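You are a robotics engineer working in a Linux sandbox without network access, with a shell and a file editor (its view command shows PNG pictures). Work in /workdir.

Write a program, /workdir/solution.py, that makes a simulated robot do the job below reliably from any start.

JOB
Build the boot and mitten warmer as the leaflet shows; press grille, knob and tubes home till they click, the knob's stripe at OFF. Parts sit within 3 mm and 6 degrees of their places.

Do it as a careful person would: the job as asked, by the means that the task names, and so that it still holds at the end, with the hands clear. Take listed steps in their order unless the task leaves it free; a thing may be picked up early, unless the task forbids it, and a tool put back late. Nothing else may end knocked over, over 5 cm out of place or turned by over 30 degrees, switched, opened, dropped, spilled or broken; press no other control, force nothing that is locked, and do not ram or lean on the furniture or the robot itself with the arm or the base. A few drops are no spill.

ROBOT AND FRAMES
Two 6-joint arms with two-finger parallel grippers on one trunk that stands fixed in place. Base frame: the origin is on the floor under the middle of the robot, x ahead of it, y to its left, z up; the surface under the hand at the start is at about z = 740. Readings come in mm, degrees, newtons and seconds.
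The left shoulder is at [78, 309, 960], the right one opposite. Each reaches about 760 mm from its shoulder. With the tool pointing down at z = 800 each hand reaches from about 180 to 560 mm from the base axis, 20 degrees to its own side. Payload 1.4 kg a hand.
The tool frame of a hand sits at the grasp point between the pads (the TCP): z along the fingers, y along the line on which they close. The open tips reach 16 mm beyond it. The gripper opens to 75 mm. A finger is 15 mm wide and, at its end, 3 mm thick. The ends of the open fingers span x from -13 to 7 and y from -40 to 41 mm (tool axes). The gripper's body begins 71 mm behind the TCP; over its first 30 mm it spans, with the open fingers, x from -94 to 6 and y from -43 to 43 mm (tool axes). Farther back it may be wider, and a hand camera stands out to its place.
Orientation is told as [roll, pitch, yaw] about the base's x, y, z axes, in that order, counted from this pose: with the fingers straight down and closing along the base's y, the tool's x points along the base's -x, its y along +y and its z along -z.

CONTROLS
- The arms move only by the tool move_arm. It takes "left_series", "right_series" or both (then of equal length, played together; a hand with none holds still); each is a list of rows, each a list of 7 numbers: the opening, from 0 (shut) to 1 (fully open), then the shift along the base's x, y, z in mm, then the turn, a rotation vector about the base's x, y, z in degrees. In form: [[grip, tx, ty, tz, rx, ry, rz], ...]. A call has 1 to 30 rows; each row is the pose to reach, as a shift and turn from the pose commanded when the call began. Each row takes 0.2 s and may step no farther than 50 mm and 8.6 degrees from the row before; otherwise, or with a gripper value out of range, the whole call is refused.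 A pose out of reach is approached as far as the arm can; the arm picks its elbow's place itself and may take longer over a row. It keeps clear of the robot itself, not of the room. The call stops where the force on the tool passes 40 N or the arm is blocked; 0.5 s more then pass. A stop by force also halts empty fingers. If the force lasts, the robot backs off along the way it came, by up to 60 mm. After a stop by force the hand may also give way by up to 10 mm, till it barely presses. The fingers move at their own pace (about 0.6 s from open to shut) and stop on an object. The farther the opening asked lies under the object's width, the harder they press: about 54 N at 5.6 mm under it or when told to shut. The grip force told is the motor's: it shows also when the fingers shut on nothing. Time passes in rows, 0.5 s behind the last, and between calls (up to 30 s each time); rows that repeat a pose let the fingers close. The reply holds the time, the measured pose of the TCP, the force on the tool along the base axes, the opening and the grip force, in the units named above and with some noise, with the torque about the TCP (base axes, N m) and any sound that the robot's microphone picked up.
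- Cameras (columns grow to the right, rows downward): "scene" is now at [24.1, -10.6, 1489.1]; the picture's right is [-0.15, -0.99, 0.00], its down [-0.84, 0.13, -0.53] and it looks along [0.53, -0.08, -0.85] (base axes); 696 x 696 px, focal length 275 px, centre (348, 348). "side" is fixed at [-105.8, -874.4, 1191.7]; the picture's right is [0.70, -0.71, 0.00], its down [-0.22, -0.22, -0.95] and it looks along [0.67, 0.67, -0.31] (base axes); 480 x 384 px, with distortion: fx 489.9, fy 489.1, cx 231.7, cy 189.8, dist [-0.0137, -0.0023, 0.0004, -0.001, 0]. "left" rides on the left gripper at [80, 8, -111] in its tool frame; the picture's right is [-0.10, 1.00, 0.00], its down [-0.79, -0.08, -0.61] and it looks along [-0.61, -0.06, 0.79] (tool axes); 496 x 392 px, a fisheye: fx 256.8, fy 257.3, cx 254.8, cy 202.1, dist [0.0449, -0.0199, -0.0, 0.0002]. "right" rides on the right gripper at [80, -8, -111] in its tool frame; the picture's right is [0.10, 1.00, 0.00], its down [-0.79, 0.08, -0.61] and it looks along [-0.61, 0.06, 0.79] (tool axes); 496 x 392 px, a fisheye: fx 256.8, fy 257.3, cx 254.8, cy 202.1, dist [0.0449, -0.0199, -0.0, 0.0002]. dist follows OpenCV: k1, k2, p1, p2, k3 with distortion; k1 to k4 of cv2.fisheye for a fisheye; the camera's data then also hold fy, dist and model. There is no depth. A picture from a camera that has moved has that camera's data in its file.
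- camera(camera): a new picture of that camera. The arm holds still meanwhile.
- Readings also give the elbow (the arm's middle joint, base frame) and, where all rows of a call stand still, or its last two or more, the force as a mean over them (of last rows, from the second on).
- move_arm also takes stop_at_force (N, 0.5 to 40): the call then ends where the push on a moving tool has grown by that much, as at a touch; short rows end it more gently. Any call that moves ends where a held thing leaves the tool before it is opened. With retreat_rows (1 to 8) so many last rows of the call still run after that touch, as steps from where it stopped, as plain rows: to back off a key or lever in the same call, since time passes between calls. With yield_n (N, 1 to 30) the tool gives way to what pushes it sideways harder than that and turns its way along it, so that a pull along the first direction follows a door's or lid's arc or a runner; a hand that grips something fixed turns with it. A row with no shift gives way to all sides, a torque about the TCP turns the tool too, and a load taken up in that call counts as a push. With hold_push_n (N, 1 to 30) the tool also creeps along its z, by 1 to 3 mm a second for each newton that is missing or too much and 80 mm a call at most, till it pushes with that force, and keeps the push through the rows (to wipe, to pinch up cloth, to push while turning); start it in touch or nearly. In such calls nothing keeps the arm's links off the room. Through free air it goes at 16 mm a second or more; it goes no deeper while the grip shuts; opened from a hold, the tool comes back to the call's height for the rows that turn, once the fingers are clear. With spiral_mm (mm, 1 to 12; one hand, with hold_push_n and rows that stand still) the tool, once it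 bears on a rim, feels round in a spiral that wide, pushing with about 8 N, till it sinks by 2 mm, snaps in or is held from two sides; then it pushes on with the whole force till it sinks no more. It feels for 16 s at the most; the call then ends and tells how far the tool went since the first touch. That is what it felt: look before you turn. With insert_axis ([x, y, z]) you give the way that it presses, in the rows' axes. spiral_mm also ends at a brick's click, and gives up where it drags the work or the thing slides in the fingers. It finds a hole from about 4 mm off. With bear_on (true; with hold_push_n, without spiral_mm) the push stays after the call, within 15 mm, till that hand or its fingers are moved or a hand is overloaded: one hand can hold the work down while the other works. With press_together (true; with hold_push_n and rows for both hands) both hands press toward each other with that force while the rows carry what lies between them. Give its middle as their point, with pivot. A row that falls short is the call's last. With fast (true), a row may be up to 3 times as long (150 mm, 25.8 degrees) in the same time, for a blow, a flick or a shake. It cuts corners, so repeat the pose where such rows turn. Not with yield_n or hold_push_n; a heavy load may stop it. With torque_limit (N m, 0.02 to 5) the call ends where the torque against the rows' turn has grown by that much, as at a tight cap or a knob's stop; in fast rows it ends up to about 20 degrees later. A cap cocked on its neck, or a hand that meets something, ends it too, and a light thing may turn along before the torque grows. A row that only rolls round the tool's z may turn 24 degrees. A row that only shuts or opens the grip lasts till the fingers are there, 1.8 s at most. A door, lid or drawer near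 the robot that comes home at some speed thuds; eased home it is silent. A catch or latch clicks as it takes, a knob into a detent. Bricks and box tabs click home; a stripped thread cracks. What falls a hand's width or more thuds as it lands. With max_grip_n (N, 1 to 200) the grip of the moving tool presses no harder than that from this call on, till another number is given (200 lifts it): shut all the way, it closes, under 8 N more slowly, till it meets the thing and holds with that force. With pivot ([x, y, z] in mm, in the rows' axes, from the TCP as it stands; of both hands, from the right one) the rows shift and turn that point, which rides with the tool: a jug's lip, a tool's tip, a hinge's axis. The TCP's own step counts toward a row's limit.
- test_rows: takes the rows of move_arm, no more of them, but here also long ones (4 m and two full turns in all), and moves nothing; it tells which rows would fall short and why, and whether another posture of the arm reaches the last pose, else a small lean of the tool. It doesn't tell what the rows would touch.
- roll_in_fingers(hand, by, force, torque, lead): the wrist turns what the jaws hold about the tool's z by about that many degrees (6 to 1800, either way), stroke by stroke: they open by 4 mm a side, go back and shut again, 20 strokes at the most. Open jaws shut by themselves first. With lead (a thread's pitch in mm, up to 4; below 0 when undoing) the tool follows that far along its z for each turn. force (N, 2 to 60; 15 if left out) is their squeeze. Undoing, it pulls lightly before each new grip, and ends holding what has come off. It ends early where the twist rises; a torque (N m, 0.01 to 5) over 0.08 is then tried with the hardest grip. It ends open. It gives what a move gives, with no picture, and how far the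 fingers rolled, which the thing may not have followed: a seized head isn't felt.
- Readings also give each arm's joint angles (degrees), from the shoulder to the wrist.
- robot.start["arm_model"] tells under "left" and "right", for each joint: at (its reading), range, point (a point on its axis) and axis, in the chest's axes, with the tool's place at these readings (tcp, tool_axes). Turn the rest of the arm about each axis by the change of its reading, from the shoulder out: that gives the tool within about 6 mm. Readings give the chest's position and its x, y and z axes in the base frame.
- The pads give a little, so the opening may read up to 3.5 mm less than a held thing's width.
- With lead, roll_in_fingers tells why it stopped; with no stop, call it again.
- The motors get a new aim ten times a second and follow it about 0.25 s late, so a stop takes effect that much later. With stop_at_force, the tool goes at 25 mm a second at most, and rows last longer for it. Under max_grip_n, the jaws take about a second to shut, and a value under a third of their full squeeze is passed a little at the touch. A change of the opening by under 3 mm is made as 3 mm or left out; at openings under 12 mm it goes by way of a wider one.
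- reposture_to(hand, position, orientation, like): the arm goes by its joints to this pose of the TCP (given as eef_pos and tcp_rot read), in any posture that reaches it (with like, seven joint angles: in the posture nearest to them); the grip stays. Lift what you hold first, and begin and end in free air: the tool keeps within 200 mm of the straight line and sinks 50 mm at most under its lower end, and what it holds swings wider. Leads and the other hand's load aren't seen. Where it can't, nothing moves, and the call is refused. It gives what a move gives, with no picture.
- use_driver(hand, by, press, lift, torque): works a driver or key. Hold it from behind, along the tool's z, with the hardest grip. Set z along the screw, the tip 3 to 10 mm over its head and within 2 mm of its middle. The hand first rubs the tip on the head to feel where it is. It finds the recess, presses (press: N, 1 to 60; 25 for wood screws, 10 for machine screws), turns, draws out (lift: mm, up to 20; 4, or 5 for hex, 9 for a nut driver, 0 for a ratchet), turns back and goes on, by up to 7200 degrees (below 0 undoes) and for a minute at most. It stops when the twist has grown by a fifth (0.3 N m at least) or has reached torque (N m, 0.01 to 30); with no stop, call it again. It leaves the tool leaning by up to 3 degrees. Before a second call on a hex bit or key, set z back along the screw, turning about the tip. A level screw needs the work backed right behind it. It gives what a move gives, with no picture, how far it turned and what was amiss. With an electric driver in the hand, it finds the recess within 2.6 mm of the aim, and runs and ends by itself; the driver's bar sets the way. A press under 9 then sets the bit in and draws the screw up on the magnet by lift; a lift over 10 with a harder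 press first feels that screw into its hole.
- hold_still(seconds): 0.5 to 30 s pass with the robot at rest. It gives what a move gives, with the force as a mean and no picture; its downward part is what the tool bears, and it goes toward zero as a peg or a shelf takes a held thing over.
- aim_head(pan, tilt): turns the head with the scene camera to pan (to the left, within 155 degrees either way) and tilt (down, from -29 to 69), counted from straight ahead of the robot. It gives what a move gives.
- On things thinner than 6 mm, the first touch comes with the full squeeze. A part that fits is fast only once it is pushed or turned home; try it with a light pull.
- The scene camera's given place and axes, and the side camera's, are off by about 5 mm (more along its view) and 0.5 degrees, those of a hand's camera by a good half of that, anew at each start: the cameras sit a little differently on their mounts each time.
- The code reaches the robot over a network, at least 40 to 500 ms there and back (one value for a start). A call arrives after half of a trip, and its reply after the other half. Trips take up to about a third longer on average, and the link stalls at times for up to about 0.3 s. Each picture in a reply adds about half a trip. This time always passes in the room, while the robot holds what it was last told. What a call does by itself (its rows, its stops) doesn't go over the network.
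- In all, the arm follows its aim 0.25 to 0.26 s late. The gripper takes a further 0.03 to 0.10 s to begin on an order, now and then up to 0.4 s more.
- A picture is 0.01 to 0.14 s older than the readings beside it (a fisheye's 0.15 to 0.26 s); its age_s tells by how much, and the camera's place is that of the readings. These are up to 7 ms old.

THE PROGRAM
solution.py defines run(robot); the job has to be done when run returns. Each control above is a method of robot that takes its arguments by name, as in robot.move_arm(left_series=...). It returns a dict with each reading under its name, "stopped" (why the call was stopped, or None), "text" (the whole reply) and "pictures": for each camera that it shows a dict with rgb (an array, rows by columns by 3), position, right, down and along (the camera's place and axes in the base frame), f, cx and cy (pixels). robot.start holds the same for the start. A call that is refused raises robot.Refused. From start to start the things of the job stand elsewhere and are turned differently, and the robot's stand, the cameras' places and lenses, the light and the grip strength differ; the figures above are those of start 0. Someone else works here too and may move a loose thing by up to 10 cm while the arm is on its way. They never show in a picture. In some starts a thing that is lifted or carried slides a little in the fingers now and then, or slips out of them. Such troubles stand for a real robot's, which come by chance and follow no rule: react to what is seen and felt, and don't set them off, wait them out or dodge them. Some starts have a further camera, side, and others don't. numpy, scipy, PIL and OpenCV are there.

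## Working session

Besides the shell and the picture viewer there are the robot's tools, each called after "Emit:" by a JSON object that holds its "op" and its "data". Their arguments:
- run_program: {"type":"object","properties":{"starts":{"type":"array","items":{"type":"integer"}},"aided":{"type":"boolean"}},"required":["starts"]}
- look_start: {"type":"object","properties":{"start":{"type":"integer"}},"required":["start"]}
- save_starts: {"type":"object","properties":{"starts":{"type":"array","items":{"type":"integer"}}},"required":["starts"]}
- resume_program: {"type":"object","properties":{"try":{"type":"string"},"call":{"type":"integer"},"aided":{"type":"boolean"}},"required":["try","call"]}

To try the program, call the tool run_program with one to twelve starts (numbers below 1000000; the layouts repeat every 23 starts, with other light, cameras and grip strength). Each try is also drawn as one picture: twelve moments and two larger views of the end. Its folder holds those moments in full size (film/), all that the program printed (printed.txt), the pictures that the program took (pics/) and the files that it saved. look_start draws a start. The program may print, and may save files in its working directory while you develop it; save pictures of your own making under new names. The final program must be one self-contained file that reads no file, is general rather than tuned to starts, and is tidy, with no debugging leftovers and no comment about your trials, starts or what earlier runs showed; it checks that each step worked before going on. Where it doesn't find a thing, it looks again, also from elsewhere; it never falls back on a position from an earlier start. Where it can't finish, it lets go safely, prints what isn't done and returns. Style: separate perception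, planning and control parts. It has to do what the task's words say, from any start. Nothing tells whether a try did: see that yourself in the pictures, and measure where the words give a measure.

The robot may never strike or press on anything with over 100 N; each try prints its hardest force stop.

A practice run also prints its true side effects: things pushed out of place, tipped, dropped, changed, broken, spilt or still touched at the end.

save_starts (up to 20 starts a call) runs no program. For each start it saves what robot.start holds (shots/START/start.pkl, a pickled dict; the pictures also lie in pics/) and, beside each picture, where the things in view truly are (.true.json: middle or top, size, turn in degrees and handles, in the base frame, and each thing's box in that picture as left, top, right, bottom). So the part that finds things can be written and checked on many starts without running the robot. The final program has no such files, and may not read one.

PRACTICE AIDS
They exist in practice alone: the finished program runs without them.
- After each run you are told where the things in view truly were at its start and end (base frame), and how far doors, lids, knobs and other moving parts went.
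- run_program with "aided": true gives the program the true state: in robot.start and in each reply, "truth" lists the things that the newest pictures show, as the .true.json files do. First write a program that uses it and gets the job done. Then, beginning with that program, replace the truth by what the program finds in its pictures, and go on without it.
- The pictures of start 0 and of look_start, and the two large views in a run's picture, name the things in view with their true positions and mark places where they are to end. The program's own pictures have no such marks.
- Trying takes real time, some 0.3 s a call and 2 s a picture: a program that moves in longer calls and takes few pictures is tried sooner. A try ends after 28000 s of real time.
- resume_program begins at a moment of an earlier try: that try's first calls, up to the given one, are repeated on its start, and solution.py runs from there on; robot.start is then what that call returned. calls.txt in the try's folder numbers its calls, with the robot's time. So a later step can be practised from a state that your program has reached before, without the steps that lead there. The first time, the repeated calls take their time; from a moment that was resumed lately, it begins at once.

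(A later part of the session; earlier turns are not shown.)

```bash
cd /workdir; cat src/d_calibration.py src/e_vision.py
```

```text
# ======================================================================================
# Calibration: where arms, cameras and base truly are
# ======================================================================================

def spread(mm, degrees):
    return np.sqrt(np.diag(variances(mm, degrees)))


class Calibration:
    """A Kalman filter for the errors of both arms and of the cameras, and for the base's pose.

    The world is the frame in which the table is level and the base stood where the head
    camera first saw it.  Methods that take a state `x` also take a stack of states.
    """

    ARM_ERRORS = {
        "mount": spread(9, 1.3),
        "offset": np.full(6, 2.0) * DEG,
        "sag": np.array([0, 0.05, 0.08, 0.15, 0.15, 0.15]) * DEG,         # per N m
        "play": np.array([0.1, 0.02, 0.02, 0.05, 0.05, 0.05]) * DEG,
        "tool": spread(1.5, 0.3),
        "camera": spread(2.5, 0.35),
        "wander": spread(0.5, 0.12),               # what is left over, and changes with posture
    }
    USUAL_SAG = np.array([0, 0.04, 0.1, 0.2, 0.2, 0]) * DEG
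    USUAL_PLAY = np.array([-0.13, 0, 0, 0, 0, 0]) * DEG

    def __init__(self):
        blocks = {(side, name): size for side in MIRROR for name, size in self.ARM_ERRORS.items()}
        blocks.update(scene=spread(6, 0.6), base=spread(0, 0))
        self.at = {key: slice(6 * k, 6 * k + 6) for k, key in enumerate(blocks)}
        self.x = np.zeros(6 * len(blocks))
        self.P = np.diag(np.concatenate(list(blocks.values())) ** 2)
        self.first_base = np.eye(4)
        self.last_posture = {side: np.zeros(6) for side in MIRROR}

    def error(self, key, x=None):
        return (self.x if x is None else x)[..., self.at[key]]

    def base(self, x=None):
        return displaced(self.first_base, self.error("base", x))

    def joint_errors(self, side, q, play, x=None):
        return (self.error((side, "offset"), x)
                + (self.error((side, "sag"), x) + self.USUAL_SAG) * gravity_torques(side, q)
                + (self.error((side, "play"), x) + self.USUAL_PLAY) * play)

    def ends(self, side, x=None):
        """The corrections that come before and after the arm's nominal chain."""
        centre = shift(shoulder(side))
        return (centre @ twist(self.error((side, "mount"), x)) @ inverse(centre),
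                twist(self.error((side, "tool"), x) + self.error((side, "wander"), x)))

    def tool(self, side, q, play=0, x=None):
        """The true pose of the tool for joint readings."""
        before, after = self.ends(side, x)
        return before @ forward(side, q + self.joint_errors(side, q, play, x)) @ after

    def joints(self, side, T, play=0):
        """The joint readings at which the tool truly has a pose."""
        before, after = self.ends(side)
        q = solve_joints(side, inverse(before) @ T @ inverse(after))
        return q - self.joint_errors(side, q, play)

    def link_balls(self, side, q):
        centres, radii = link_balls(side, q + self.joint_errors(side, q, 0))
        return apply(self.ends(side)[0], centres), radii

    def hand_camera(self, side, q, play, x=None):
        mount = nominal_camera(side) @ twist(self.error((side, "camera"), x))
        return self.tool(side, q, play, x) @ mount

    def scene_camera(self, told, x=None):
        return told @ twist(self.error("scene", x))

    def doubt_base(self, mm, degrees):
        """Allows for the base having slid on the table."""
        self.P[self.at["base"], self.at["base"]] += variances((mm, mm, 0), (0, 0, degrees))

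    def move_base(self, pose):
        """Takes the base to have been put down near a new pose."""
        self.first_base = pose
        self.x[self.at["base"]] = 0
        self.P[self.at["base"], :] = self.P[:, self.at["base"]] = 0

    def note_posture(self, side, q):
        """Forgets as much of the arm's wandering error as it has moved since the last picture."""
        kept = np.exp(-np.abs(q - self.last_posture[side]).max() / (20 * DEG))
        self.last_posture[side] = q
        at = self.at[side, "wander"]
        self.x[at] *= kept
        self.P[at, :] *= kept
        self.P[:, at] *= kept
        self.P[at, at] += (1 - kept ** 2) * np.diag(self.ARM_ERRORS["wander"] ** 2)

    def linearise(self, appears, x):
        """A predicted pose at state x, and how it changes with the state."""
        poses = appears(np.vstack([x, x + 1e-4 * np.eye(len(x))]))
        return poses[0], difference(poses[0], poses[1:]).T / 1e-4

    def uncertainty(self, appears):
        H = self.linearise(appears, self.x)[1]
        return H @ self.P @ H.T

    def surprise(self, appears, seen, covariance):
        """By how many standard deviations a seen pose differs from what was expected."""
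        expected, H = self.linearise(appears, self.x)
        miss = difference(expected, seen)
        return np.sqrt(miss @ np.linalg.solve(H @ self.P @ H.T + covariance, miss))

    def observe(self, appears, seen, covariance):
        """Takes in a seen pose, which the function `appears` predicts from the state."""
        x = self.x
        for _ in range(3):
            expected, H = self.linearise(appears, x)
            gain = self.P @ H.T @ np.linalg.inv(H @ self.P @ H.T + covariance)
            x = self.x + gain @ (difference(expected, seen) + H @ (x - self.x))
        kept = np.eye(len(x)) - gain @ H
        self.x, self.P = x, kept @ self.P @ kept.T + gain @ covariance @ gain.T


# ======================================================================================
# Perception: what one picture shows
# ======================================================================================

EDGE_BIAS = 0.4         # pixels by which blur may seem to grow or shrink a whole outline
TABLE_RGB = np.array([125.0, 97.0, 71.0])
COLOURS = {     # ranges of log lightness, log red/green and log blue/green, balanced on the table
    "white": [((5.0, 9), (-0.13, 0.12), (-0.13, 0.18))],
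    "grey": [((4.47, 5.4), (-0.12, 0.11), (-0.12, 0.18))],
    "dark": [((0, 4.5), (-0.25, 0.12), (-0.15, 0.18)), ((0, 3.85), (-1, 0.3), (-1, 0.2)),
             ((0, 4.9), (-2, -0.1), (-2, -0.12))],
    "teal": [((0, 4.7), (-0.35, -0.045), (-0.2, 0.1))],
    "blue": [((0, 9), (-3, -0.22), (0.16, 3))],
    "red": [((0, 9), (0.45, 4), (-0.5, 0.2))],
    "orange": [((0, 9), (0.36, 0.9), (-4, -0.55))],
    "yellow": [((0, 9), (0.0, 0.34), (-4, -0.62))],
    "pine": [((4.72, 9), (0.1, 0.32), (-0.6, -0.3))],
    "table": [((4.1, 5.0), (0.13, 0.34), (-0.4, -0.15))],
}
COLOURS["drab"] = COLOURS["grey"] + COLOURS["dark"] + COLOURS["teal"]
SHADES = {"grey": "drab", "dark": "drab", "teal": "drab"}       # what their edges may look like


class View:
    """A picture with the pose of its camera; `hidden` marks where it shows nothing of use."""

    def __init__(self, picture, pose):
        self.pose = pose
        self.rgb = cv2.GaussianBlur(np.float32(picture["rgb"]), (0, 0), 0.6)
        self.focal = np.array([picture["f"], picture.get("fy", picture["f"])], float)
        self.centre = np.array([picture["cx"], picture["cy"]], float)
        self.fisheye = picture["dist"] if picture.get("model") == "fisheye" else None
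        self.hidden = np.ones(self.rgb.shape[:2], np.float32)
        self.hidden[3:-3, 3:-3] = 0
        if self.fisheye is not None:
            rows, columns = np.indices(self.hidden.shape)
            self.hidden[np.hypot(columns - self.centre[0], rows - self.centre[1]) > 268] = 1
        if self.fisheye is None:
            self.centre -= 0.5
        self.tones, self.warmth, self.likenesses = None, None, {}
        self.rims = np.zeros_like(self.hidden)          # marks the edges of the base's top
        self.shows_base = False

    @property
    def eye(self):
        return origin(self.pose)

    def pixels(self, points):
        local = (points - self.eye) @ self.pose[:3, :3]
        if self.fisheye is None:
            return self.centre + self.focal * local[..., :2] / np.maximum(local[..., 2:], 1)
        off_axis = np.hypot(local[..., 0], local[..., 1]) + 1e-9
        angle = np.minimum(np.arctan2(off_axis, local[..., 2]), 1.5)
        bent = angle * np.polyval([*self.fisheye[::-1], 1], angle ** 2)
        return self.centre + self.focal * local[..., :2] * (bent / off_axis)[..., None]

    def sample(self, image, pixels):
        flat = np.float32(np.clip(pixels, -9, 2000)).reshape(-1, 2)
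        padded = np.resize(flat, (len(flat) // 1000 + 1, 1000, 2))
        values = cv2.remap(image, padded, None, cv2.INTER_LINEAR, borderMode=cv2.BORDER_REPLICATE)
        return values.reshape(-1, *image.shape[2:])[:len(flat)].reshape(
            pixels.shape[:-1] + image.shape[2:])

    def pixel_size(self, point):
        """How many mm a pixel spans at a point."""
        return np.linalg.norm(point - self.eye) / self.focal[0]

    def cover(self, image, points, grown=2):
        """Marks the hull of some points in an image; with a growth under 0, clears it."""
        hull = cv2.convexHull(np.int32(np.round(np.clip(self.pixels(points), -3000, 3000))))
        cv2.fillConvexPoly(image, hull, int(grown >= 0))
        cv2.polylines(image, [hull], True, 1, 2 * abs(grown) + 1)

    def mark_rims(self, points, directions):
        ends = np.int32(np.round(self.pixels(points[:, None] + directions[:, None] * [[-2.5], [2.5]])))
        cv2.polylines(self.rims, list(ends), False, 1, 3)

    def hide_balls(self, centres, radii):
        ahead = (centres - self.eye) @ self.pose[:3, 2]
        for pixel, depth, radius in zip(self.pixels(centres), ahead, radii):
            if depth > radius:
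                size = int(self.focal[0] * radius / depth) + 2
                cv2.circle(self.hidden, tuple(int(v) for v in pixel), size, 1, -1)

    def table_colour(self, solids):
        """The colour of the bare table, or None if too little of it is in view."""
        points = np.stack(grid(np.arange(300, 720, 12), np.arange(-480, 480, 12), TABLE_HEIGHT), -1)
        colours = self.sample(self.rgb, self.pixels(points[self.sees(points, solids, 10)]))
        red, green, blue = colours.T
        colours = colours[(red > 1.1 * green) & (green > 1.1 * blue)]
        return np.median(colours, 0) if len(colours) > 150 else None

    def balance(self, table_colour):
        balanced = self.rgb * np.float32(TABLE_RGB / table_colour)
        self.warmth = balanced[..., 0] - balanced[..., 2]
        logs = np.log(balanced + 12)
        self.tones = (logs.mean(-1), logs[..., 0] - logs[..., 1], logs[..., 2] - logs[..., 1])

    def likeness(self, colour):
        """An image of how well, from 0 to 1, each pixel matches a colour."""
        if colour not in self.likenesses:
            matches = [np.min([np.minimum(tone - low, high - tone) / blur for tone, (low, high), blur
                               in zip(self.tones, ranges, (0.25, 0.08, 0.08))], 0)
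                       for ranges in COLOURS[colour]]
            self.likenesses[colour] = np.float32(np.clip(0.5 + np.max(matches, 0), 0, 1))
        return self.likenesses[colour]

    def trace(self, shape, pose, solids):
        """The points of a shape's contours that are in view, their pixels, their outward
        normals in the picture, and their share of all."""
        points, directions = shape.contours(pose, self.eye)
        seen = self.sees(points, solids) & (self.sample(self.rims, self.pixels(points)) < 0.5)
        points, pixels = points[seen], self.pixels(points[seen])
        normals = unit(self.pixels(points + 0.1 * directions[seen]) - pixels)[:, ::-1] * [-1, 1]
        return points, pixels, normals, seen.mean()

    def sees(self, points, solids=(), margin=2.0):
        seen = self.sample(self.hidden, self.pixels(points)) < 0.01
        for solid in solids:
            outside = solid.distance(points) > margin
            seen &= ~np.where(outside, solid.hides(self.eye, points, margin),
                              solid.hides(self.eye, points, -1.5))
        return seen


def filled(corners):
    """Corner points together with points on all the lines between them."""
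    corners = np.array(corners, float)
    return np.linspace(corners[:, None], corners[None, :], 6).reshape(-1, 3)


class Fingers:
    """The fingers at some opening, as the camera on their hand sees them."""

    BACK_EDGE = np.array([(-13, 0.0, 8), (-45, 1.75, -30)])         # y counts out from the pad
    OUTER_EDGE = np.array([(5.6, 3.3, 13), (5.9, 7.5, -11.7), (6.3, 19.7, -42)])
    CORNERS = [(6, 0.3, 15.5), (-7, 0, 15.5), (-13, 0, 8), (-50, 2, -36), (-94, 4, -58),
               (6, 4, -68), (6, 2.5, 15.5), (6, 22, -47), (6, 23, -68), (-94, 23, -68)]

    def __init__(self, opening):
        self.opening = opening

    def placed(self, points, sign):
        return (np.array(points, float) + [0, self.opening / 2, 0]) * [1, sign, 1]

    def contours(self, pose, eye):
        points, directions = [], []
        for sign, (edge, sense) in itertools.product((-1, 1), ((self.BACK_EDGE, 1),
                                                               (self.OUTER_EDGE, -1))):
            line = apply(pose, self.placed(edge, sign))
            for a, b in zip(line, line[1:]):
                points.append(np.linspace(a, b, 22)[1:-1])
                directions.append(np.tile(sense * sign * unit(b - a), (20, 1)))
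        return np.concatenate(points), np.concatenate(directions)

    def hide(self, view, tool):
        hulls = [self.placed(self.CORNERS, -1), self.placed(self.CORNERS, 1),
                 np.stack(grid([-94, 6], [-45, 45], [-78, -64]), -1),
                 np.stack(grid([-75, -8], [-36, 36], [-190, -78]), -1)]
        for hull in hulls:
            view.cover(view.hidden, apply(tool, filled(hull)))


def find_edges(view, pixels, normals, reach, inside):
    """The offsets along their normals of edges near some pixels, and which of them are clear.

    `inside` names the colour within the outline, or is the step in colour that leads into it.
    """
    steps = np.arange(-reach - 1.5, reach + 1.6, 0.5)
    probes = pixels[:, None] + steps[:, None] * normals[:, None]
    colours = view.sample(view.rgb, probes)
    slopes = colours[:, :-2] - colours[:, 2:]
    steps, probes = steps[1:-1], probes[:, 1:-1]
    appeal = np.exp(-0.5 * (steps / reach) ** 2)
    if isinstance(inside, str):
        slopes = np.linalg.norm(slopes, axis=-1)
        inner, outer = (view.sample(view.likeness(inside), probes + way * normals[:, None])
                        for way in (-2, 2))
        appeal = appeal * (0.15 + inner) * (1.25 - outer) * (1 - view.sample(view.rims, probes))
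    else:
        slopes = slopes @ unit(inside)
    peaks = np.zeros(slopes.shape, bool)
    peaks[:, 2:-2] = slopes[:, 2:-2] >= np.maximum(slopes[:, 1:-3], slopes[:, 3:-1])
    scores = slopes * appeal * (peaks & (slopes > 6))
    best = scores.argmax(1).clip(2)
    before, peak, after = (slopes[np.arange(len(best)), best + k] for k in (-2, 0, 2))
    offsets = steps[best] + np.clip((before - after) / (2 * (before - 2 * peak + after) - 1e-6), -1, 1)
    free = view.sample(view.hidden, pixels + offsets[:, None] * normals) < 0.01
    return offsets, (scores.max(1, initial=0) > 0.5) & free


@dataclass
class Fit:
    pose: np.ndarray
    covariance: np.ndarray
    support: float          # the share of the visible outline that lies on an edge
    visible: float          # the share of the outline that is in view


def fit_pose(views, shape, start, prior, solids=(), reaches=(6, 4, 2, 2), contrast=None,
             expected=None):
    """Fits a shape's outline to the edges in some views.

    `prior` is the covariance of its pose about the expected one, by default about the start.
    """
    pose, expected = start, start if expected is None else expected
    trust = np.diag(np.full(7, EDGE_BIAS ** -2))
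    trust[:6, :6] = np.linalg.inv(prior + variances(1e-3, 1e-4))
    for reach in reaches:
        slopes, offsets, shown, visible = [], [], 0, 0
        for view in views:
            points, pixels, normals, share = view.trace(shape, pose, solids)
            shown, visible = shown + len(points), visible + share / len(views)
            offset, clear = find_edges(view, pixels, normals, reach,
                                       SHADES.get(shape.colour, shape.colour) if contrast is None
                                       else contrast)
            moved = view.pixels(points[:, None] + 0.1 * np.eye(3)) - pixels[:, None]
            slope = (moved * normals[:, None]).sum(-1) / 0.1
            turning = np.cross(points - origin(pose), slope)
            slopes.append(np.c_[slope, turning, np.ones(len(slope))][clear])
            offsets.append(offset[clear])
        slopes, offsets = np.concatenate(slopes), np.concatenate(offsets)
        step, pull = np.zeros(7), trust[:, :6] @ difference(pose, expected)
        for scale in reach * np.array([1, 0.5, 0.3, 0.2, 0.2]):
            weights = 1 / (1 + ((offsets - slopes @ step) / scale) ** 2) / 0.7 ** 2
            information = slopes.T @ (weights[:, None] * slopes) + trust
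            step = np.linalg.solve(information, slopes.T @ (weights * offsets) + pull)
        pose = displaced(pose, step[:6])
    support = (np.abs(offsets - slopes @ step) < 0.9).sum() / max(shown, 1)
    return Fit(pose, np.linalg.inv(information)[:6, :6], support, visible)


def edge_scores(view, shape, pose, changes, solids):
    """How well a shape's contours lie on edges after each of many small changes to its pose."""
    points, _, normals, _ = view.trace(shape, pose, solids)
    pixels = view.pixels(apply(displaced(pose, changes) @ inverse(pose), points[::2]))
    inner, outer = pixels - 1.7 * normals[::2], pixels + 1.7 * normals[::2]
    a, b = view.sample(view.rgb, inner), view.sample(view.rgb, outer)
    steps = np.minimum(np.linalg.norm(a - b, axis=-1) / (0.1 * (a + b).mean(-1) + 16), 1)
    like = view.likeness(SHADES.get(shape.colour, shape.colour))
    steps *= 0.7 + 0.3 * (view.sample(like, inner) - view.sample(like, outer))
    return (steps * (1 - view.sample(np.maximum(view.hidden, view.rims), pixels))).sum(1)


def fit_widely(views, shape, start, prior, solids=()):
    """Like `fit_pose`, from the most promising of many poses that the prior allows."""
    random = np.random.default_rng(0)
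    values, vectors = np.linalg.eigh(prior)
    scale = (vectors * np.sqrt(values.clip(0))).T
    draws, starts = np.zeros((1, 6)), [start]
    for scatter, count in ((1.2, 2400), (0.3, 1200), (0.1, 600)):
        draws = np.resize(draws, (count, 6)) + scatter * random.normal(size=(count, 6))
        scores = sum(edge_scores(view, shape, start, draws @ scale, solids) for view in views)
        draws = draws[np.argsort(-scores)[:count // 30]]
        starts += list(displaced(start, draws[:2] @ scale))
    fits = [fit_pose(views, shape, pose, prior, solids, (3, 2, 2), expected=start) for pose in starts]
    trust = np.linalg.inv(prior + variances(0.5, 0.5))

    def merit(fit):
        change = difference(start, fit.pose)
        return fit.support - 0.008 * change @ trust @ change

    return max(fits, key=merit)


def fit_near_or_far(view, shape, pose, near, far, solids=()):
    """Fits within a tight prior, unless a wide one allows a clearly better fit."""
    fit = fit_pose([view], shape, pose, near, solids, (5, 3, 2, 2))
    if fit.support < 0.75:
        wide = fit_widely([view], shape, pose, far, solids)
        if wide.support > fit.support + 0.15:
            return wide
    return fit


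def silhouette(pixels, size, blur):
    """An image of the hull of some pixels, blurred as the camera would."""
    fine = np.zeros(size[::-1] * 6, np.uint8)
    cv2.fillConvexPoly(fine, cv2.convexHull(np.int32(16 * (6 * pixels + 2.5))), 1, cv2.LINE_8, 4)
    image = cv2.resize(np.float32(fine), tuple(size), interpolation=cv2.INTER_AREA)
    return cv2.GaussianBlur(image, (0, 0), blur)


def measure_chamfer(view, end):
    """How chamfered a tube's end is, from -0.5 for square to 0.5 for a foot, and its variance.

    The tube, which is less warm in colour than the wood behind it, runs along the pose's z.
    """
    def filled_in(where):
        weights = np.float32(where & free)
        return (cv2.GaussianBlur(warmth * weights, (0, 0), 2.5)
                / (cv2.GaussianBlur(weights, (0, 0), 2.5) + 1e-6))

    hulls = [view.pixels(apply(end, turned_points(p))) for p in (Tube.SQUARE_END, Tube.FOOT)]
    corner = np.floor(hulls[0].min(0) - 12)
    size = (hulls[0].max(0) + 12 - corner).astype(int)
    pixels = corner + np.moveaxis(np.indices(size[::-1])[::-1], 0, -1)
    warmth, free = view.sample(view.warmth, pixels), view.sample(view.hidden, pixels) < 0.01
    tip, back = view.pixels(apply(end, [0 * UP, 10 * UP]))
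    trust = np.diag(np.array([2, 3, 3, 0.4, 0.4]) ** -2)
    for _ in range(4):
        square, foot = (silhouette(hull - corner, size, 1.6) for hull in hulls)
        behind = filled_in(square < 0.03)
        contrast = behind - filled_in(foot > 0.97)
        band = (square > 0.03) & (foot < 0.97) & free & (contrast > 8)
        band &= (pixels - back) @ (back - tip) < 0
        if band.sum() < 60:
            return 0.0, 9.0
        model, contrast = (square + foot) / 2, contrast[band]
        misses = (behind - warmth)[band] / contrast - model[band]
        down, right = np.gradient(model)
        slopes = np.stack([foot - square, -right, -down, np.hypot(right, down),
                           cv2.Laplacian(model, -1)], -1)[band]
        step, noise = np.zeros(5), 0.03 ** 2 + (2 / contrast) ** 2
        for _ in range(4):
            weights = 1 / (3 * noise + 1.5 * (misses - slopes @ step) ** 2)
            information = slopes.T @ (weights[:, None] * slopes) + trust
            step = np.linalg.solve(information, slopes.T @ (weights * misses))
        hulls = [hull + step[1:3] for hull in hulls]
    return step[0], np.linalg.inv(information)[0, 0]


def foot_evidence(view, tube, pose):
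    """The log odds, by one view, that a tube's foot is where its pose has it."""
    ends = pose @ turn(0, [0, np.pi]) @ shift(0, 0, -tube.length / 2)
    (foot, foot_variance), (top, top_variance) = (measure_chamfer(view, end) for end in ends)
    return 1.4 * np.clip(foot - top, -0.9, 0.9) / (0.05 + 3 * (foot_variance + top_variance))


def match(view, shape, stance, shifts, blocked, slack):
    """How well a shape's colour fills its outline and ends there, for several shifts of a pose.

    Returns scores, of which 1 is the best, and the shares of the outline that are in view.
    """
    points, directions = shape.outline(stance, view.eye, 40)
    band = slack + view.pixel_size(origin(stance))
    outwards = band * shape.outwards(points, directions, view.eye)
    probes = np.concatenate([points + outwards, points - outwards, shape.core(stance, points)])
    pixels = view.pixels(probes + shifts[:, None])
    like, free = view.sample(view.likeness(shape.colour), pixels), 1 - view.sample(blocked, pixels)
    n = len(points)
    outside = (like * free)[:, :n].sum(1) / (free[:, :n].sum(1) + 0.05 * n)
    inside = (like * free)[:, n:].sum(1) / (free[:, n:].sum(1) + 0.05 * n)
    return inside - outside, np.minimum(free[:, :n].mean(1), free[:, n:].mean(1))


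def search(view, shape, stances, spots, blocked, step):
    """The best score and pose of a shape at spots a step apart, in stances given at the origin."""
    seeds = view.pixels(spots[:, None] + origin(stances[0]) + shape.seeds)
    coloured = view.sample(view.likeness(shape.colour) * (1 - blocked), seeds)
    spots = spots[coloured.mean(1) > 0.3]
    cells = np.unique(np.round(spots / 120), axis=0, return_inverse=True)[1].ravel()
    best = (0.0, None)
    for cell, stance in itertools.product(np.unique(cells), stances):
        here = spots[cells == cell]
        middle = here.mean(0)
        scores, shown = match(view, shape, shift(middle) @ stance, here - middle, blocked, step / 2)
        scores = scores * np.clip(shown / 0.6, 0, 1)
        if scores.max() > best[0]:
            best = (scores.max(), shift(here[scores.argmax()]) @ stance)
    return best
```

```bash
cd /workdir; cat src/f_perception.py
```

```text
# ======================================================================================
# Perception: keeping the world model up to date
# ======================================================================================

BRIGHT_INSIDE = np.ones(3)


def area_around(point, reach):
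    return np.array([point[:2] - reach, point[:2] + reach]).clip(*WORK_AREA)


def shows_top(view, pose):
    """Whether a view is steep enough for reading the stripe on the knob."""
    return unit(view.eye - origin(pose)) @ pose[:3, 2] > 0.5


def read_stripe(view, pose):
    """The knob's pose turned so that its x axis runs along the stripe; None if none is seen."""
    def paleness(frames, x, y):
        points = apply(frames, np.stack(grid(x, y, KNOB.length / 2 + 0.5), -1))
        pixels = view.pixels(points)
        return view.sample(view.rgb, pixels)[..., 1:].mean(-1) * (1 - view.sample(view.hidden, pixels))

    guesses = pose @ turn(2, np.arange(0, 360, 3) * DEG)
    profile = paleness(guesses, np.arange(5.0, 12.5), [-0.7, 0.7]).mean(1)
    usual = np.median(profile)
    if profile.max() < 1.25 * usual + 10:
        return None
    pose = guesses[profile.argmax()]
    along, across = np.arange(4.0, 12.1), np.arange(-3.6, 3.7, 0.3)
    noise = 0.5 * view.pixel_size(origin(pose))
    for _ in range(2):
        pale = paleness(pose, along, across).reshape(len(along), -1) - usual
        pale = (pale - 0.3 * pale.max(1, keepdims=True)).clip(0) + 1e-6
        weights = np.r_[np.minimum(2 * pale.max(1) / pale.max(), 1) / noise, 1 / 0.8]
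        middles = np.r_[pale @ across / pale.sum(1), 0]
        pose = pose @ turn(2, np.arctan(np.polyfit(np.r_[along, 0], middles, 1, w=weights)[0]))
    return pose


def leeway(shape, pose):
    """The covariance of a thing's pose as found from afar, given the ways in which it can lie."""
    if shape is LEAFLET:
        return variances((15, 15, 1), (0, 1, 4))
    if isinstance(shape, Block):
        return carried_over(variances((20, 6, 0.7), (0, 0, 4)), pose, origin(pose))
    if np.abs(pose[2, 2]) > 0.9:
        return variances((6, 6, 1.5), (0.3, 0.3, 0))
    spin, slide = np.r_[0, 0, 0, pose[:3, 2]], np.r_[pose[:3, 2], 0, 0, 0] * 18 * (shape in TUBES)
    kept = np.eye(6) - np.outer(spin, spin)
    return kept @ variances((6, 6, 4), (5, 5, 6)) @ kept + np.outer(slide, slide)


class Perception:
    GOOD_MATCH = 0.4

    def __init__(self, robot, arms, world, calibration):
        self.robot, self.arms, self.world, self.calibration = robot, arms, world, calibration
        self.table_colours = {name: [] for name in ("scene", *MIRROR)}
        self.finger_looks = dict.fromkeys(MIRROR, 0)
        self.decoys = []            # shapes and poses that proved to be something else

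    # ---- taking pictures ----

    def look(self, name):
        """A new view from a camera, calibrated on the base where that shows in it."""
        picture = self.robot.camera(camera=name)["pictures"][name]
        if name == "scene":
            told = shift(picture["position"])
            axes = np.array([picture["right"], picture["down"], picture["along"]]).T
            told[:3, :3] = Rotation.from_matrix(axes).as_matrix()
            camera = partial(self.calibration.scene_camera, told)
        else:
            arm = self.arms[name]
            self.calibration.note_posture(name, arm.q)
            camera = partial(self.calibration.hand_camera, name, arm.q, arm.play)
        view = View(picture, camera())
        if name in MIRROR and self.finger_looks[name] < 3:
            self.calibrate_on_fingers(view, camera, self.arms[name])
        self.hide_arms(view, name)
        colours = self.table_colours[name]
        seen = view.table_colour(self.world.solids())
        if seen is not None:
            colours.append(seen)
        view.balance(np.median(colours, 0) if colours else TABLE_RGB)
        view.shows_base = self.calibrate_on_base(view, camera, name)
        if view.shows_base and name in MIRROR:
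            view.mark_rims(*BASE.contours(self.world.base.pose, view.eye))
        return view

    def hide_arms(self, view, name):
        for side, arm in self.arms.items():
            if side == name:
                Fingers(arm.width).hide(view, arm.tool())
            else:
                centres, radii = self.calibration.link_balls(side, arm.q)
                view.hide_balls(centres, radii + 15)
                centres, radii = hand_balls(side, arm.width)
                view.hide_balls(apply(arm.tool(), centres), radii + 12)

    def calibrate_on_fingers(self, view, camera, arm):
        def appears(x):
            tool = self.calibration.tool(arm.side, arm.q, arm.play, x)
            return view.pose @ inverse(camera(x)) @ tool

        fit = fit_pose([view], Fingers(arm.width), arm.tool(), variances(5, 0.6),
                       reaches=(9, 6, 4, 2, 2), contrast=-BRIGHT_INSIDE)
        if fit.support > 0.6:
            self.calibration.observe(appears, fit.pose, fit.covariance + variances(0.3, 0.2))
            self.finger_looks[arm.side] += 1
            view.pose = camera()

    def calibrate_on_base(self, view, camera, name):
        """Corrects the calibration by how the base appears; tells whether it was seen."""
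        def appears(x):
            return view.pose @ inverse(camera(x)) @ self.calibration.base(x)

        def fit_base():
            start = self.world.base.pose
            doubt = self.calibration.uncertainty(appears)
            rough = np.trace(doubt[3:, 3:]) > (1.5 * DEG) ** 2 and name in MIRROR
            if rough:
                start = self.turned_to_fit(view, start, origin(self.arms[name].tool()))
            return fit_pose([view], BASE, start, 9 * doubt + variances(3, 0.5),
                            self.world.solids([self.world.base]), (7, 5, 3, 2, 2), BRIGHT_INSIDE)

        fit = None
        if self.world.base.pose is not None:
            points = BASE.outline(self.world.base.pose, view.eye)[0]
            steepness = unit(view.eye - origin(self.world.base.pose))[2]
            if view.sees(points, self.world.solids([self.world.base])).mean() < 0.2 or steepness < 0.2:
                return False
            fit = fit_base()
        if fit is None or fit.support < 0.5:
            if not self.find_base(view):
                return False
            fit = fit_base()
            if fit.support < 0.5:
                return False
        covariance = fit.covariance + variances(0.1, 0.03)
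        if self.calibration.surprise(appears, fit.pose, covariance) > 7:
            self.calibration.doubt_base(10, 2)
        self.calibration.observe(appears, fit.pose, covariance)
        self.world.place_base(self.calibration.base())
        view.pose = camera()
        return True

    @staticmethod
    def turned_to_fit(view, pose, pivot):
        """The base's pose, turned about the hand until its outline lies on the white plate."""
        light = cv2.GaussianBlur(view.rgb.min(2), (0, 0), 2)
        for span, step in ((7.5, 1.5), (1.5, 0.5)):
            angles = np.arange(-span, span + 0.1, step) * DEG
            turns = twist(np.stack(grid(0, 0, 0, angles, angles, angles), -1))
            poses = shift(pivot) @ turns @ shift(-pivot) @ pose
            outwards = 3 * np.cross(BASE.directions, UP)
            inner, outer = (view.pixels(apply(poses, (BASE.points + way)[::3]))
                            for way in (-outwards, outwards))
            free = (1 - view.sample(view.hidden, inner)) * (1 - view.sample(view.hidden, outer))
            steps = np.clip(view.sample(light, inner) - view.sample(light, outer), -40, 40)
            pose = poses[(steps * free).sum(1).argmax()]
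        return pose

    def find_base(self, view):
        last = self.world.base.pose
        area = WORK_AREA if last is None else area_around(origin(last), 130)
        stances = BASE.stances()
        if last is not None:
            stances = stances[np.abs(wrap(heading_of(stances) - heading_of(last))) < 60 * DEG]
        score, pose = search(view, BASE, stances, self.world.spots(area, 8), view.hidden, 8)
        if score < self.GOOD_MATCH:
            return False
        fit = fit_pose([view], BASE, pose, variances((10, 10, 0), (0, 0, 5)),
                       reaches=(8, 5, 3, 2, 2), contrast=BRIGHT_INSIDE)
        if fit.support < 0.45:
            return False
        self.calibration.move_base(BASE.on_table(fit.pose))
        if last is not None:
            self.calibration.doubt_base(15, 3)
        self.world.place_base(self.calibration.base())
        return True

    # ---- loose things ----

    def find_table(self, view):
        spots = np.stack(np.meshgrid(*(np.arange(a, b, 5) for a, b in WORK_AREA.T), TABLE_HEIGHT), -1)
        wood = view.sample(view.likeness("table") * (1 - view.hidden), view.pixels(spots[:, :, 0]))
        wood = cv2.morphologyEx(np.uint8(wood > 0.6), cv2.MORPH_OPEN, np.ones((7, 7)))
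        _, labels, stats, _ = cv2.connectedComponentsWithStats(wood)
        large = 1 + np.flatnonzero(stats[1:, cv2.CC_STAT_AREA] > 1000)
        points = np.float32(spots[np.isin(labels, large)][:, 0, :2])
        if len(points):
            self.world.table_edge = cv2.approxPolyDP(cv2.convexHull(points), 6, True)[:, 0]

    def claimed(self, view, thing, on_base=False):
        """An image that marks what is hidden or is known to show something else.

        For a thing on the base, the top of that is left free but for its holes.
        """
        base, blocked = self.world.base, np.zeros_like(view.hidden)
        if on_base:
            view.cover(blocked, apply(base.pose, filled(BASE.hulls[0])), 1)
            view.cover(blocked, apply(base.pose, BASE.points), -1)
            for hole in BASE.points[BASE.outer_count:].reshape(-1, 40, 3):
                view.cover(blocked, apply(base.pose, hole), 1)
        others = [(other.shape, other.pose)
                  for other in self.world.known([thing, base] if on_base else [thing])
                  if isinstance(thing.shape, Block) or other.shape not in (TUBE_BOARD, NOZZLE_RACK)]
        decoys = [decoy for decoy in self.decoys if decoy[0] is thing.shape and thing.pose is None]
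        for shape, pose in others + decoys:
            for hull in shape.hulls:
                view.cover(blocked, apply(pose, hull if len(hull) > 8 else filled(hull)), 1)
        return np.maximum(blocked, view.hidden)

    def is_there(self, view, thing):
        """Whether a thing still is where it is believed to be; None if the view cannot tell."""
        shifts = np.stack(grid(np.arange(-8, 9, 2.0), np.arange(-8, 9, 2.0), 0), -1)
        if view.sees(origin(thing.pose)[None] + thing.shape.seeds).mean() < 0.5:
            return None
        on_base = isinstance(thing.shape, Kind) and self.world.over_base(origin(thing.pose)[None])[0]
        blocked = self.claimed(view, thing, on_base)
        scores, shown = match(view, thing.shape, thing.pose, shifts, blocked, 1)
        if shown[len(shown) // 2] < 0.6:
            return True if scores.max() > self.GOOD_MATCH else None
        return bool(scores.max() > 0.25)

    def best_match(self, view, thing, area, fallen):
        """The best score and pose for a thing in an area; fallen, it may also be on the base."""
        shape = thing.shape
        step = 8 if not isinstance(shape, Kind) else 4 if shape in TUBES else 2.5
        spots = self.world.spots(area, step, 8)
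        if view.fisheye is not None:
            spots = spots[np.linalg.norm(spots + TABLE_HEIGHT * UP - view.eye, axis=1) < 480]
        blocked = self.claimed(view, thing)
        searches = [(shape.stances(), spots, blocked, 0.0)]
        if fallen and isinstance(shape, Kind):
            spots = self.world.raised(spots)
            searches.append((shape.fallen_stances(), spots, blocked, 0.03))
            spots, blocked = spots[self.world.over_base(spots)], self.claimed(view, thing, True)
            handicap = 0.3 if shape.colour == "grey" else 0.1
            searches += [(shape.stances(), spots, blocked, handicap),
                         (shape.fallen_stances(), spots, blocked, handicap + 0.03)]
        best = (0.0, None)
        for stances, spots, blocked, handicap in searches:
            if len(stances) and len(spots):
                score, pose = search(view, shape, stances, spots, blocked, step)
                best = (score - handicap, pose) if score - handicap > best[0] else best
        return best

    def find(self, view, thing, area, fallen=False):
        """Searches an area for a thing, also for it fallen over; tells whether it was found."""
        shape = thing.shape
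        score, pose = self.best_match(view, thing, area, fallen)
        if score < (0.25 if isinstance(shape, Block) else self.GOOD_MATCH):
            return False
        if isinstance(shape, Block):
            pose = fit_widely([view], shape, pose, leeway(shape, pose), self.world.solids([thing])).pose
        elif view.fisheye is None:
            level = np.diag([1, 1, 0.3, 0.3, 0.3, 1] if isinstance(shape, Kind) else np.ones(6))
            pose = fit_pose([view], shape, pose, level @ leeway(shape, pose) @ level,
                            self.world.solids([thing]), (3, 2, 2)).pose
        turned = read_stripe(view, pose) if shape is KNOB else None
        thing.rest_at(pose if turned is None else turned)
        thing.foot_odds = 0.0
        return True

    def take_stock(self, view, fallen=False):
        """Checks the loose things that a view shows, and searches it for moved and lost ones."""
        order = (LEAFLET, IMPELLER, KNOB, MITTEN, BOOT, GRILLE, SHORT_TUBE, LONG_TUBE, CARTRIDGE,
                 NOZZLE_RACK, TUBE_BOARD)
        things = sorted(self.world.fixtures + self.world.loose(), key=lambda t: order.index(t.shape))
        from_afar = view.fisheye is None
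        moved = {thing: thing.pose for thing in things if thing.pose is not None
                 and (from_afar or np.linalg.norm(origin(thing.pose) - view.eye) < 380)
                 and self.is_there(view, thing) is False}
        for thing in moved:
            thing.pose = None
        for thing in things:
            if thing in moved:
                if not self.find(view, thing, area_around(origin(moved[thing]), 130), True):
                    thing.pose = moved[thing]
            elif thing.pose is None and (from_afar or isinstance(thing.shape, Kind)):
                nearby = thing.last_place is not None and self.find(
                    view, thing, area_around(thing.last_place, 150), True)
                if not nearby:
                    self.find(view, thing, WORK_AREA, fallen)
        if from_afar:
            self.tell_boards_apart()

    def tell_boards_apart(self):
        """The two boards look alike from afar; the tubes' one is the one nearer to them."""
        boards = [thing for thing in self.world.fixtures if thing.shape is not LEAFLET]
        tubes = [origin(part.pose) for part in self.world.loose()
                 if part.shape in TUBES and part.pose is not None]
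        if len(tubes) == 4 and all(board.pose is not None for board in boards):
            boards.sort(key=lambda board: np.linalg.norm(origin(board.pose) - np.mean(tubes, 0)))
            for board, shape in zip(boards, (TUBE_BOARD, NOZZLE_RACK)):
                board.pose, board.shape = shape.on_table(board.pose), shape

    def measure(self, view, thing):
        """Measures a loose thing from close by; tells whether it is there, None if hidden."""
        solids, wide = self.world.solids([thing]), leeway(thing.shape, thing.pose)
        if view.trace(thing.shape, thing.pose, solids)[3] < 0.3:
            return None
        if thing.doubt is None:
            fit = fit_widely([view], thing.shape, thing.pose, wide, solids)
        else:
            fit = fit_near_or_far(view, thing.shape, thing.pose, thing.doubt, wide, solids)
        if fit.support < 0.45:
            return False
        if isinstance(thing.shape, Block):
            thing.pose = thing.shape.on_table(fit.pose)
            return True
        pose = spun_like(fit.pose, thing.pose)
        if thing.shape is KNOB and shows_top(view, pose):
            pose = read_stripe(view, pose)
            if pose is None:
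                return False
        thing.pose = pose
        thing.doubt = 4 * fit.covariance + variances(1.5 * view.pixel_size(origin(pose)), 0.4)
        return True

    def study(self, view, part):
        """Measures a part, searching the view if it has moved, and then the things next to it."""
        self.take_stock(view)
        if not self.measure(view, part):
            believed, gone = part.pose, self.is_there(view, part) is False
            part.lose()
            if not (self.find(view, part, area_around(part.last_place, 130), True)
                    and self.measure(view, part)):
                if gone:
                    self.decoys.append((part.shape, believed))
                part.pose = None if gone else believed
                return False
        for thing in self.world.loose() + self.world.fixtures:
            if thing is not part and thing.pose is not None and thing.shape is not LEAFLET:
                if min(solid.distance(origin(part.pose))
                       for solid in thing.shape.solids(thing.pose)) < 110:
                    self.measure(view, thing)
        return True

    # ---- parts in the hand and on the base ----

    def measure_held(self, view, part, tool, grasps):
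        """The tool's pose in the frame of the part that it holds, found near one of some
        earlier ones; None if the part is not seen."""
        def fit_near(pose):
            near, far = (carried_over(variances((mm, 0.6, mm), (0.7, degrees, 0.7)),
                                      tool @ shift(PINCH), origin(pose))
                         for mm, degrees in ((1.3, 1.5), (6, 7)))
            return fit_near_or_far(view, part.shape, pose, near, far), pose

        fit, pose = max(map(fit_near, tool @ inverse(np.array(grasps))), key=lambda f: f[0].support)
        if fit.support < 0.45:
            return None
        pose = spun_like(fit.pose, pose)
        turned = read_stripe(view, pose) if part.shape is KNOB and shows_top(view, pose) else None
        if turned is not None and turned[:3, 0] @ pose[:3, 0] > 0.9:
            pose = turned
        return inverse(pose) @ tool

    def measure_seated(self, view, part):
        """Measures a built-in part; tells whether it is in its seat, None if the view cannot."""
        goal = spun_like(self.world.goal(part.seat), part.pose)
        solids = self.world.solids([part])
        lean = 2.5 if part.shape in TUBES and not part.clicked else 0.5
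        prior = carried_over(variances((0.6, 0.6, 0.3 if part.clicked else 1.0), (lean, lean, 0)),
                             goal @ shift(0, 0, -part.shape.length / 2), origin(goal))
        fit = fit_pose([view], part.shape, goal, prior, solids, (5, 3, 2, 2))
        if fit.visible < 0.2:
            return None
        points, pixels, normals, _ = view.trace(part.shape, fit.pose, solids)
        colour = view.likeness(SHADES.get(part.shape.colour, part.shape.colour))
        if (fit.support < 0.4 or view.sample(colour, pixels - 3 * normals).mean() < 0.5
                or difference(goal, fit.pose)[2] > 3.5):
            return False
        if part.shape in TUBES:
            part.pose = spun_like(fit.pose, part.pose)
        if part.shape is KNOB:
            top = apply(goal, 11 * spokes(16) + KNOB.length / 2 * UP)
            in_view = shows_top(view, goal) and view.sees(top, solids).all()
            turned = read_stripe(view, fit.pose) if in_view else None
            if turned is None:
                return None
            part.pose = spun_like(goal, turned)
        return True

    def find_stuck(self, view, part, seat):
        """Looks for a part that has stuck on its way into a seat; tells whether it is there."""
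        pose = shift(0, 0, seat.depth / 2) @ self.world.goal(seat)
        fit = fit_widely([view], part.shape, pose, variances((1.5, 1.5, seat.depth / 2), (3, 3, 0)),
                         self.world.solids([part]))
        part.rest_at(spun_like(fit.pose, pose))
        return fit.support > 0.6
```

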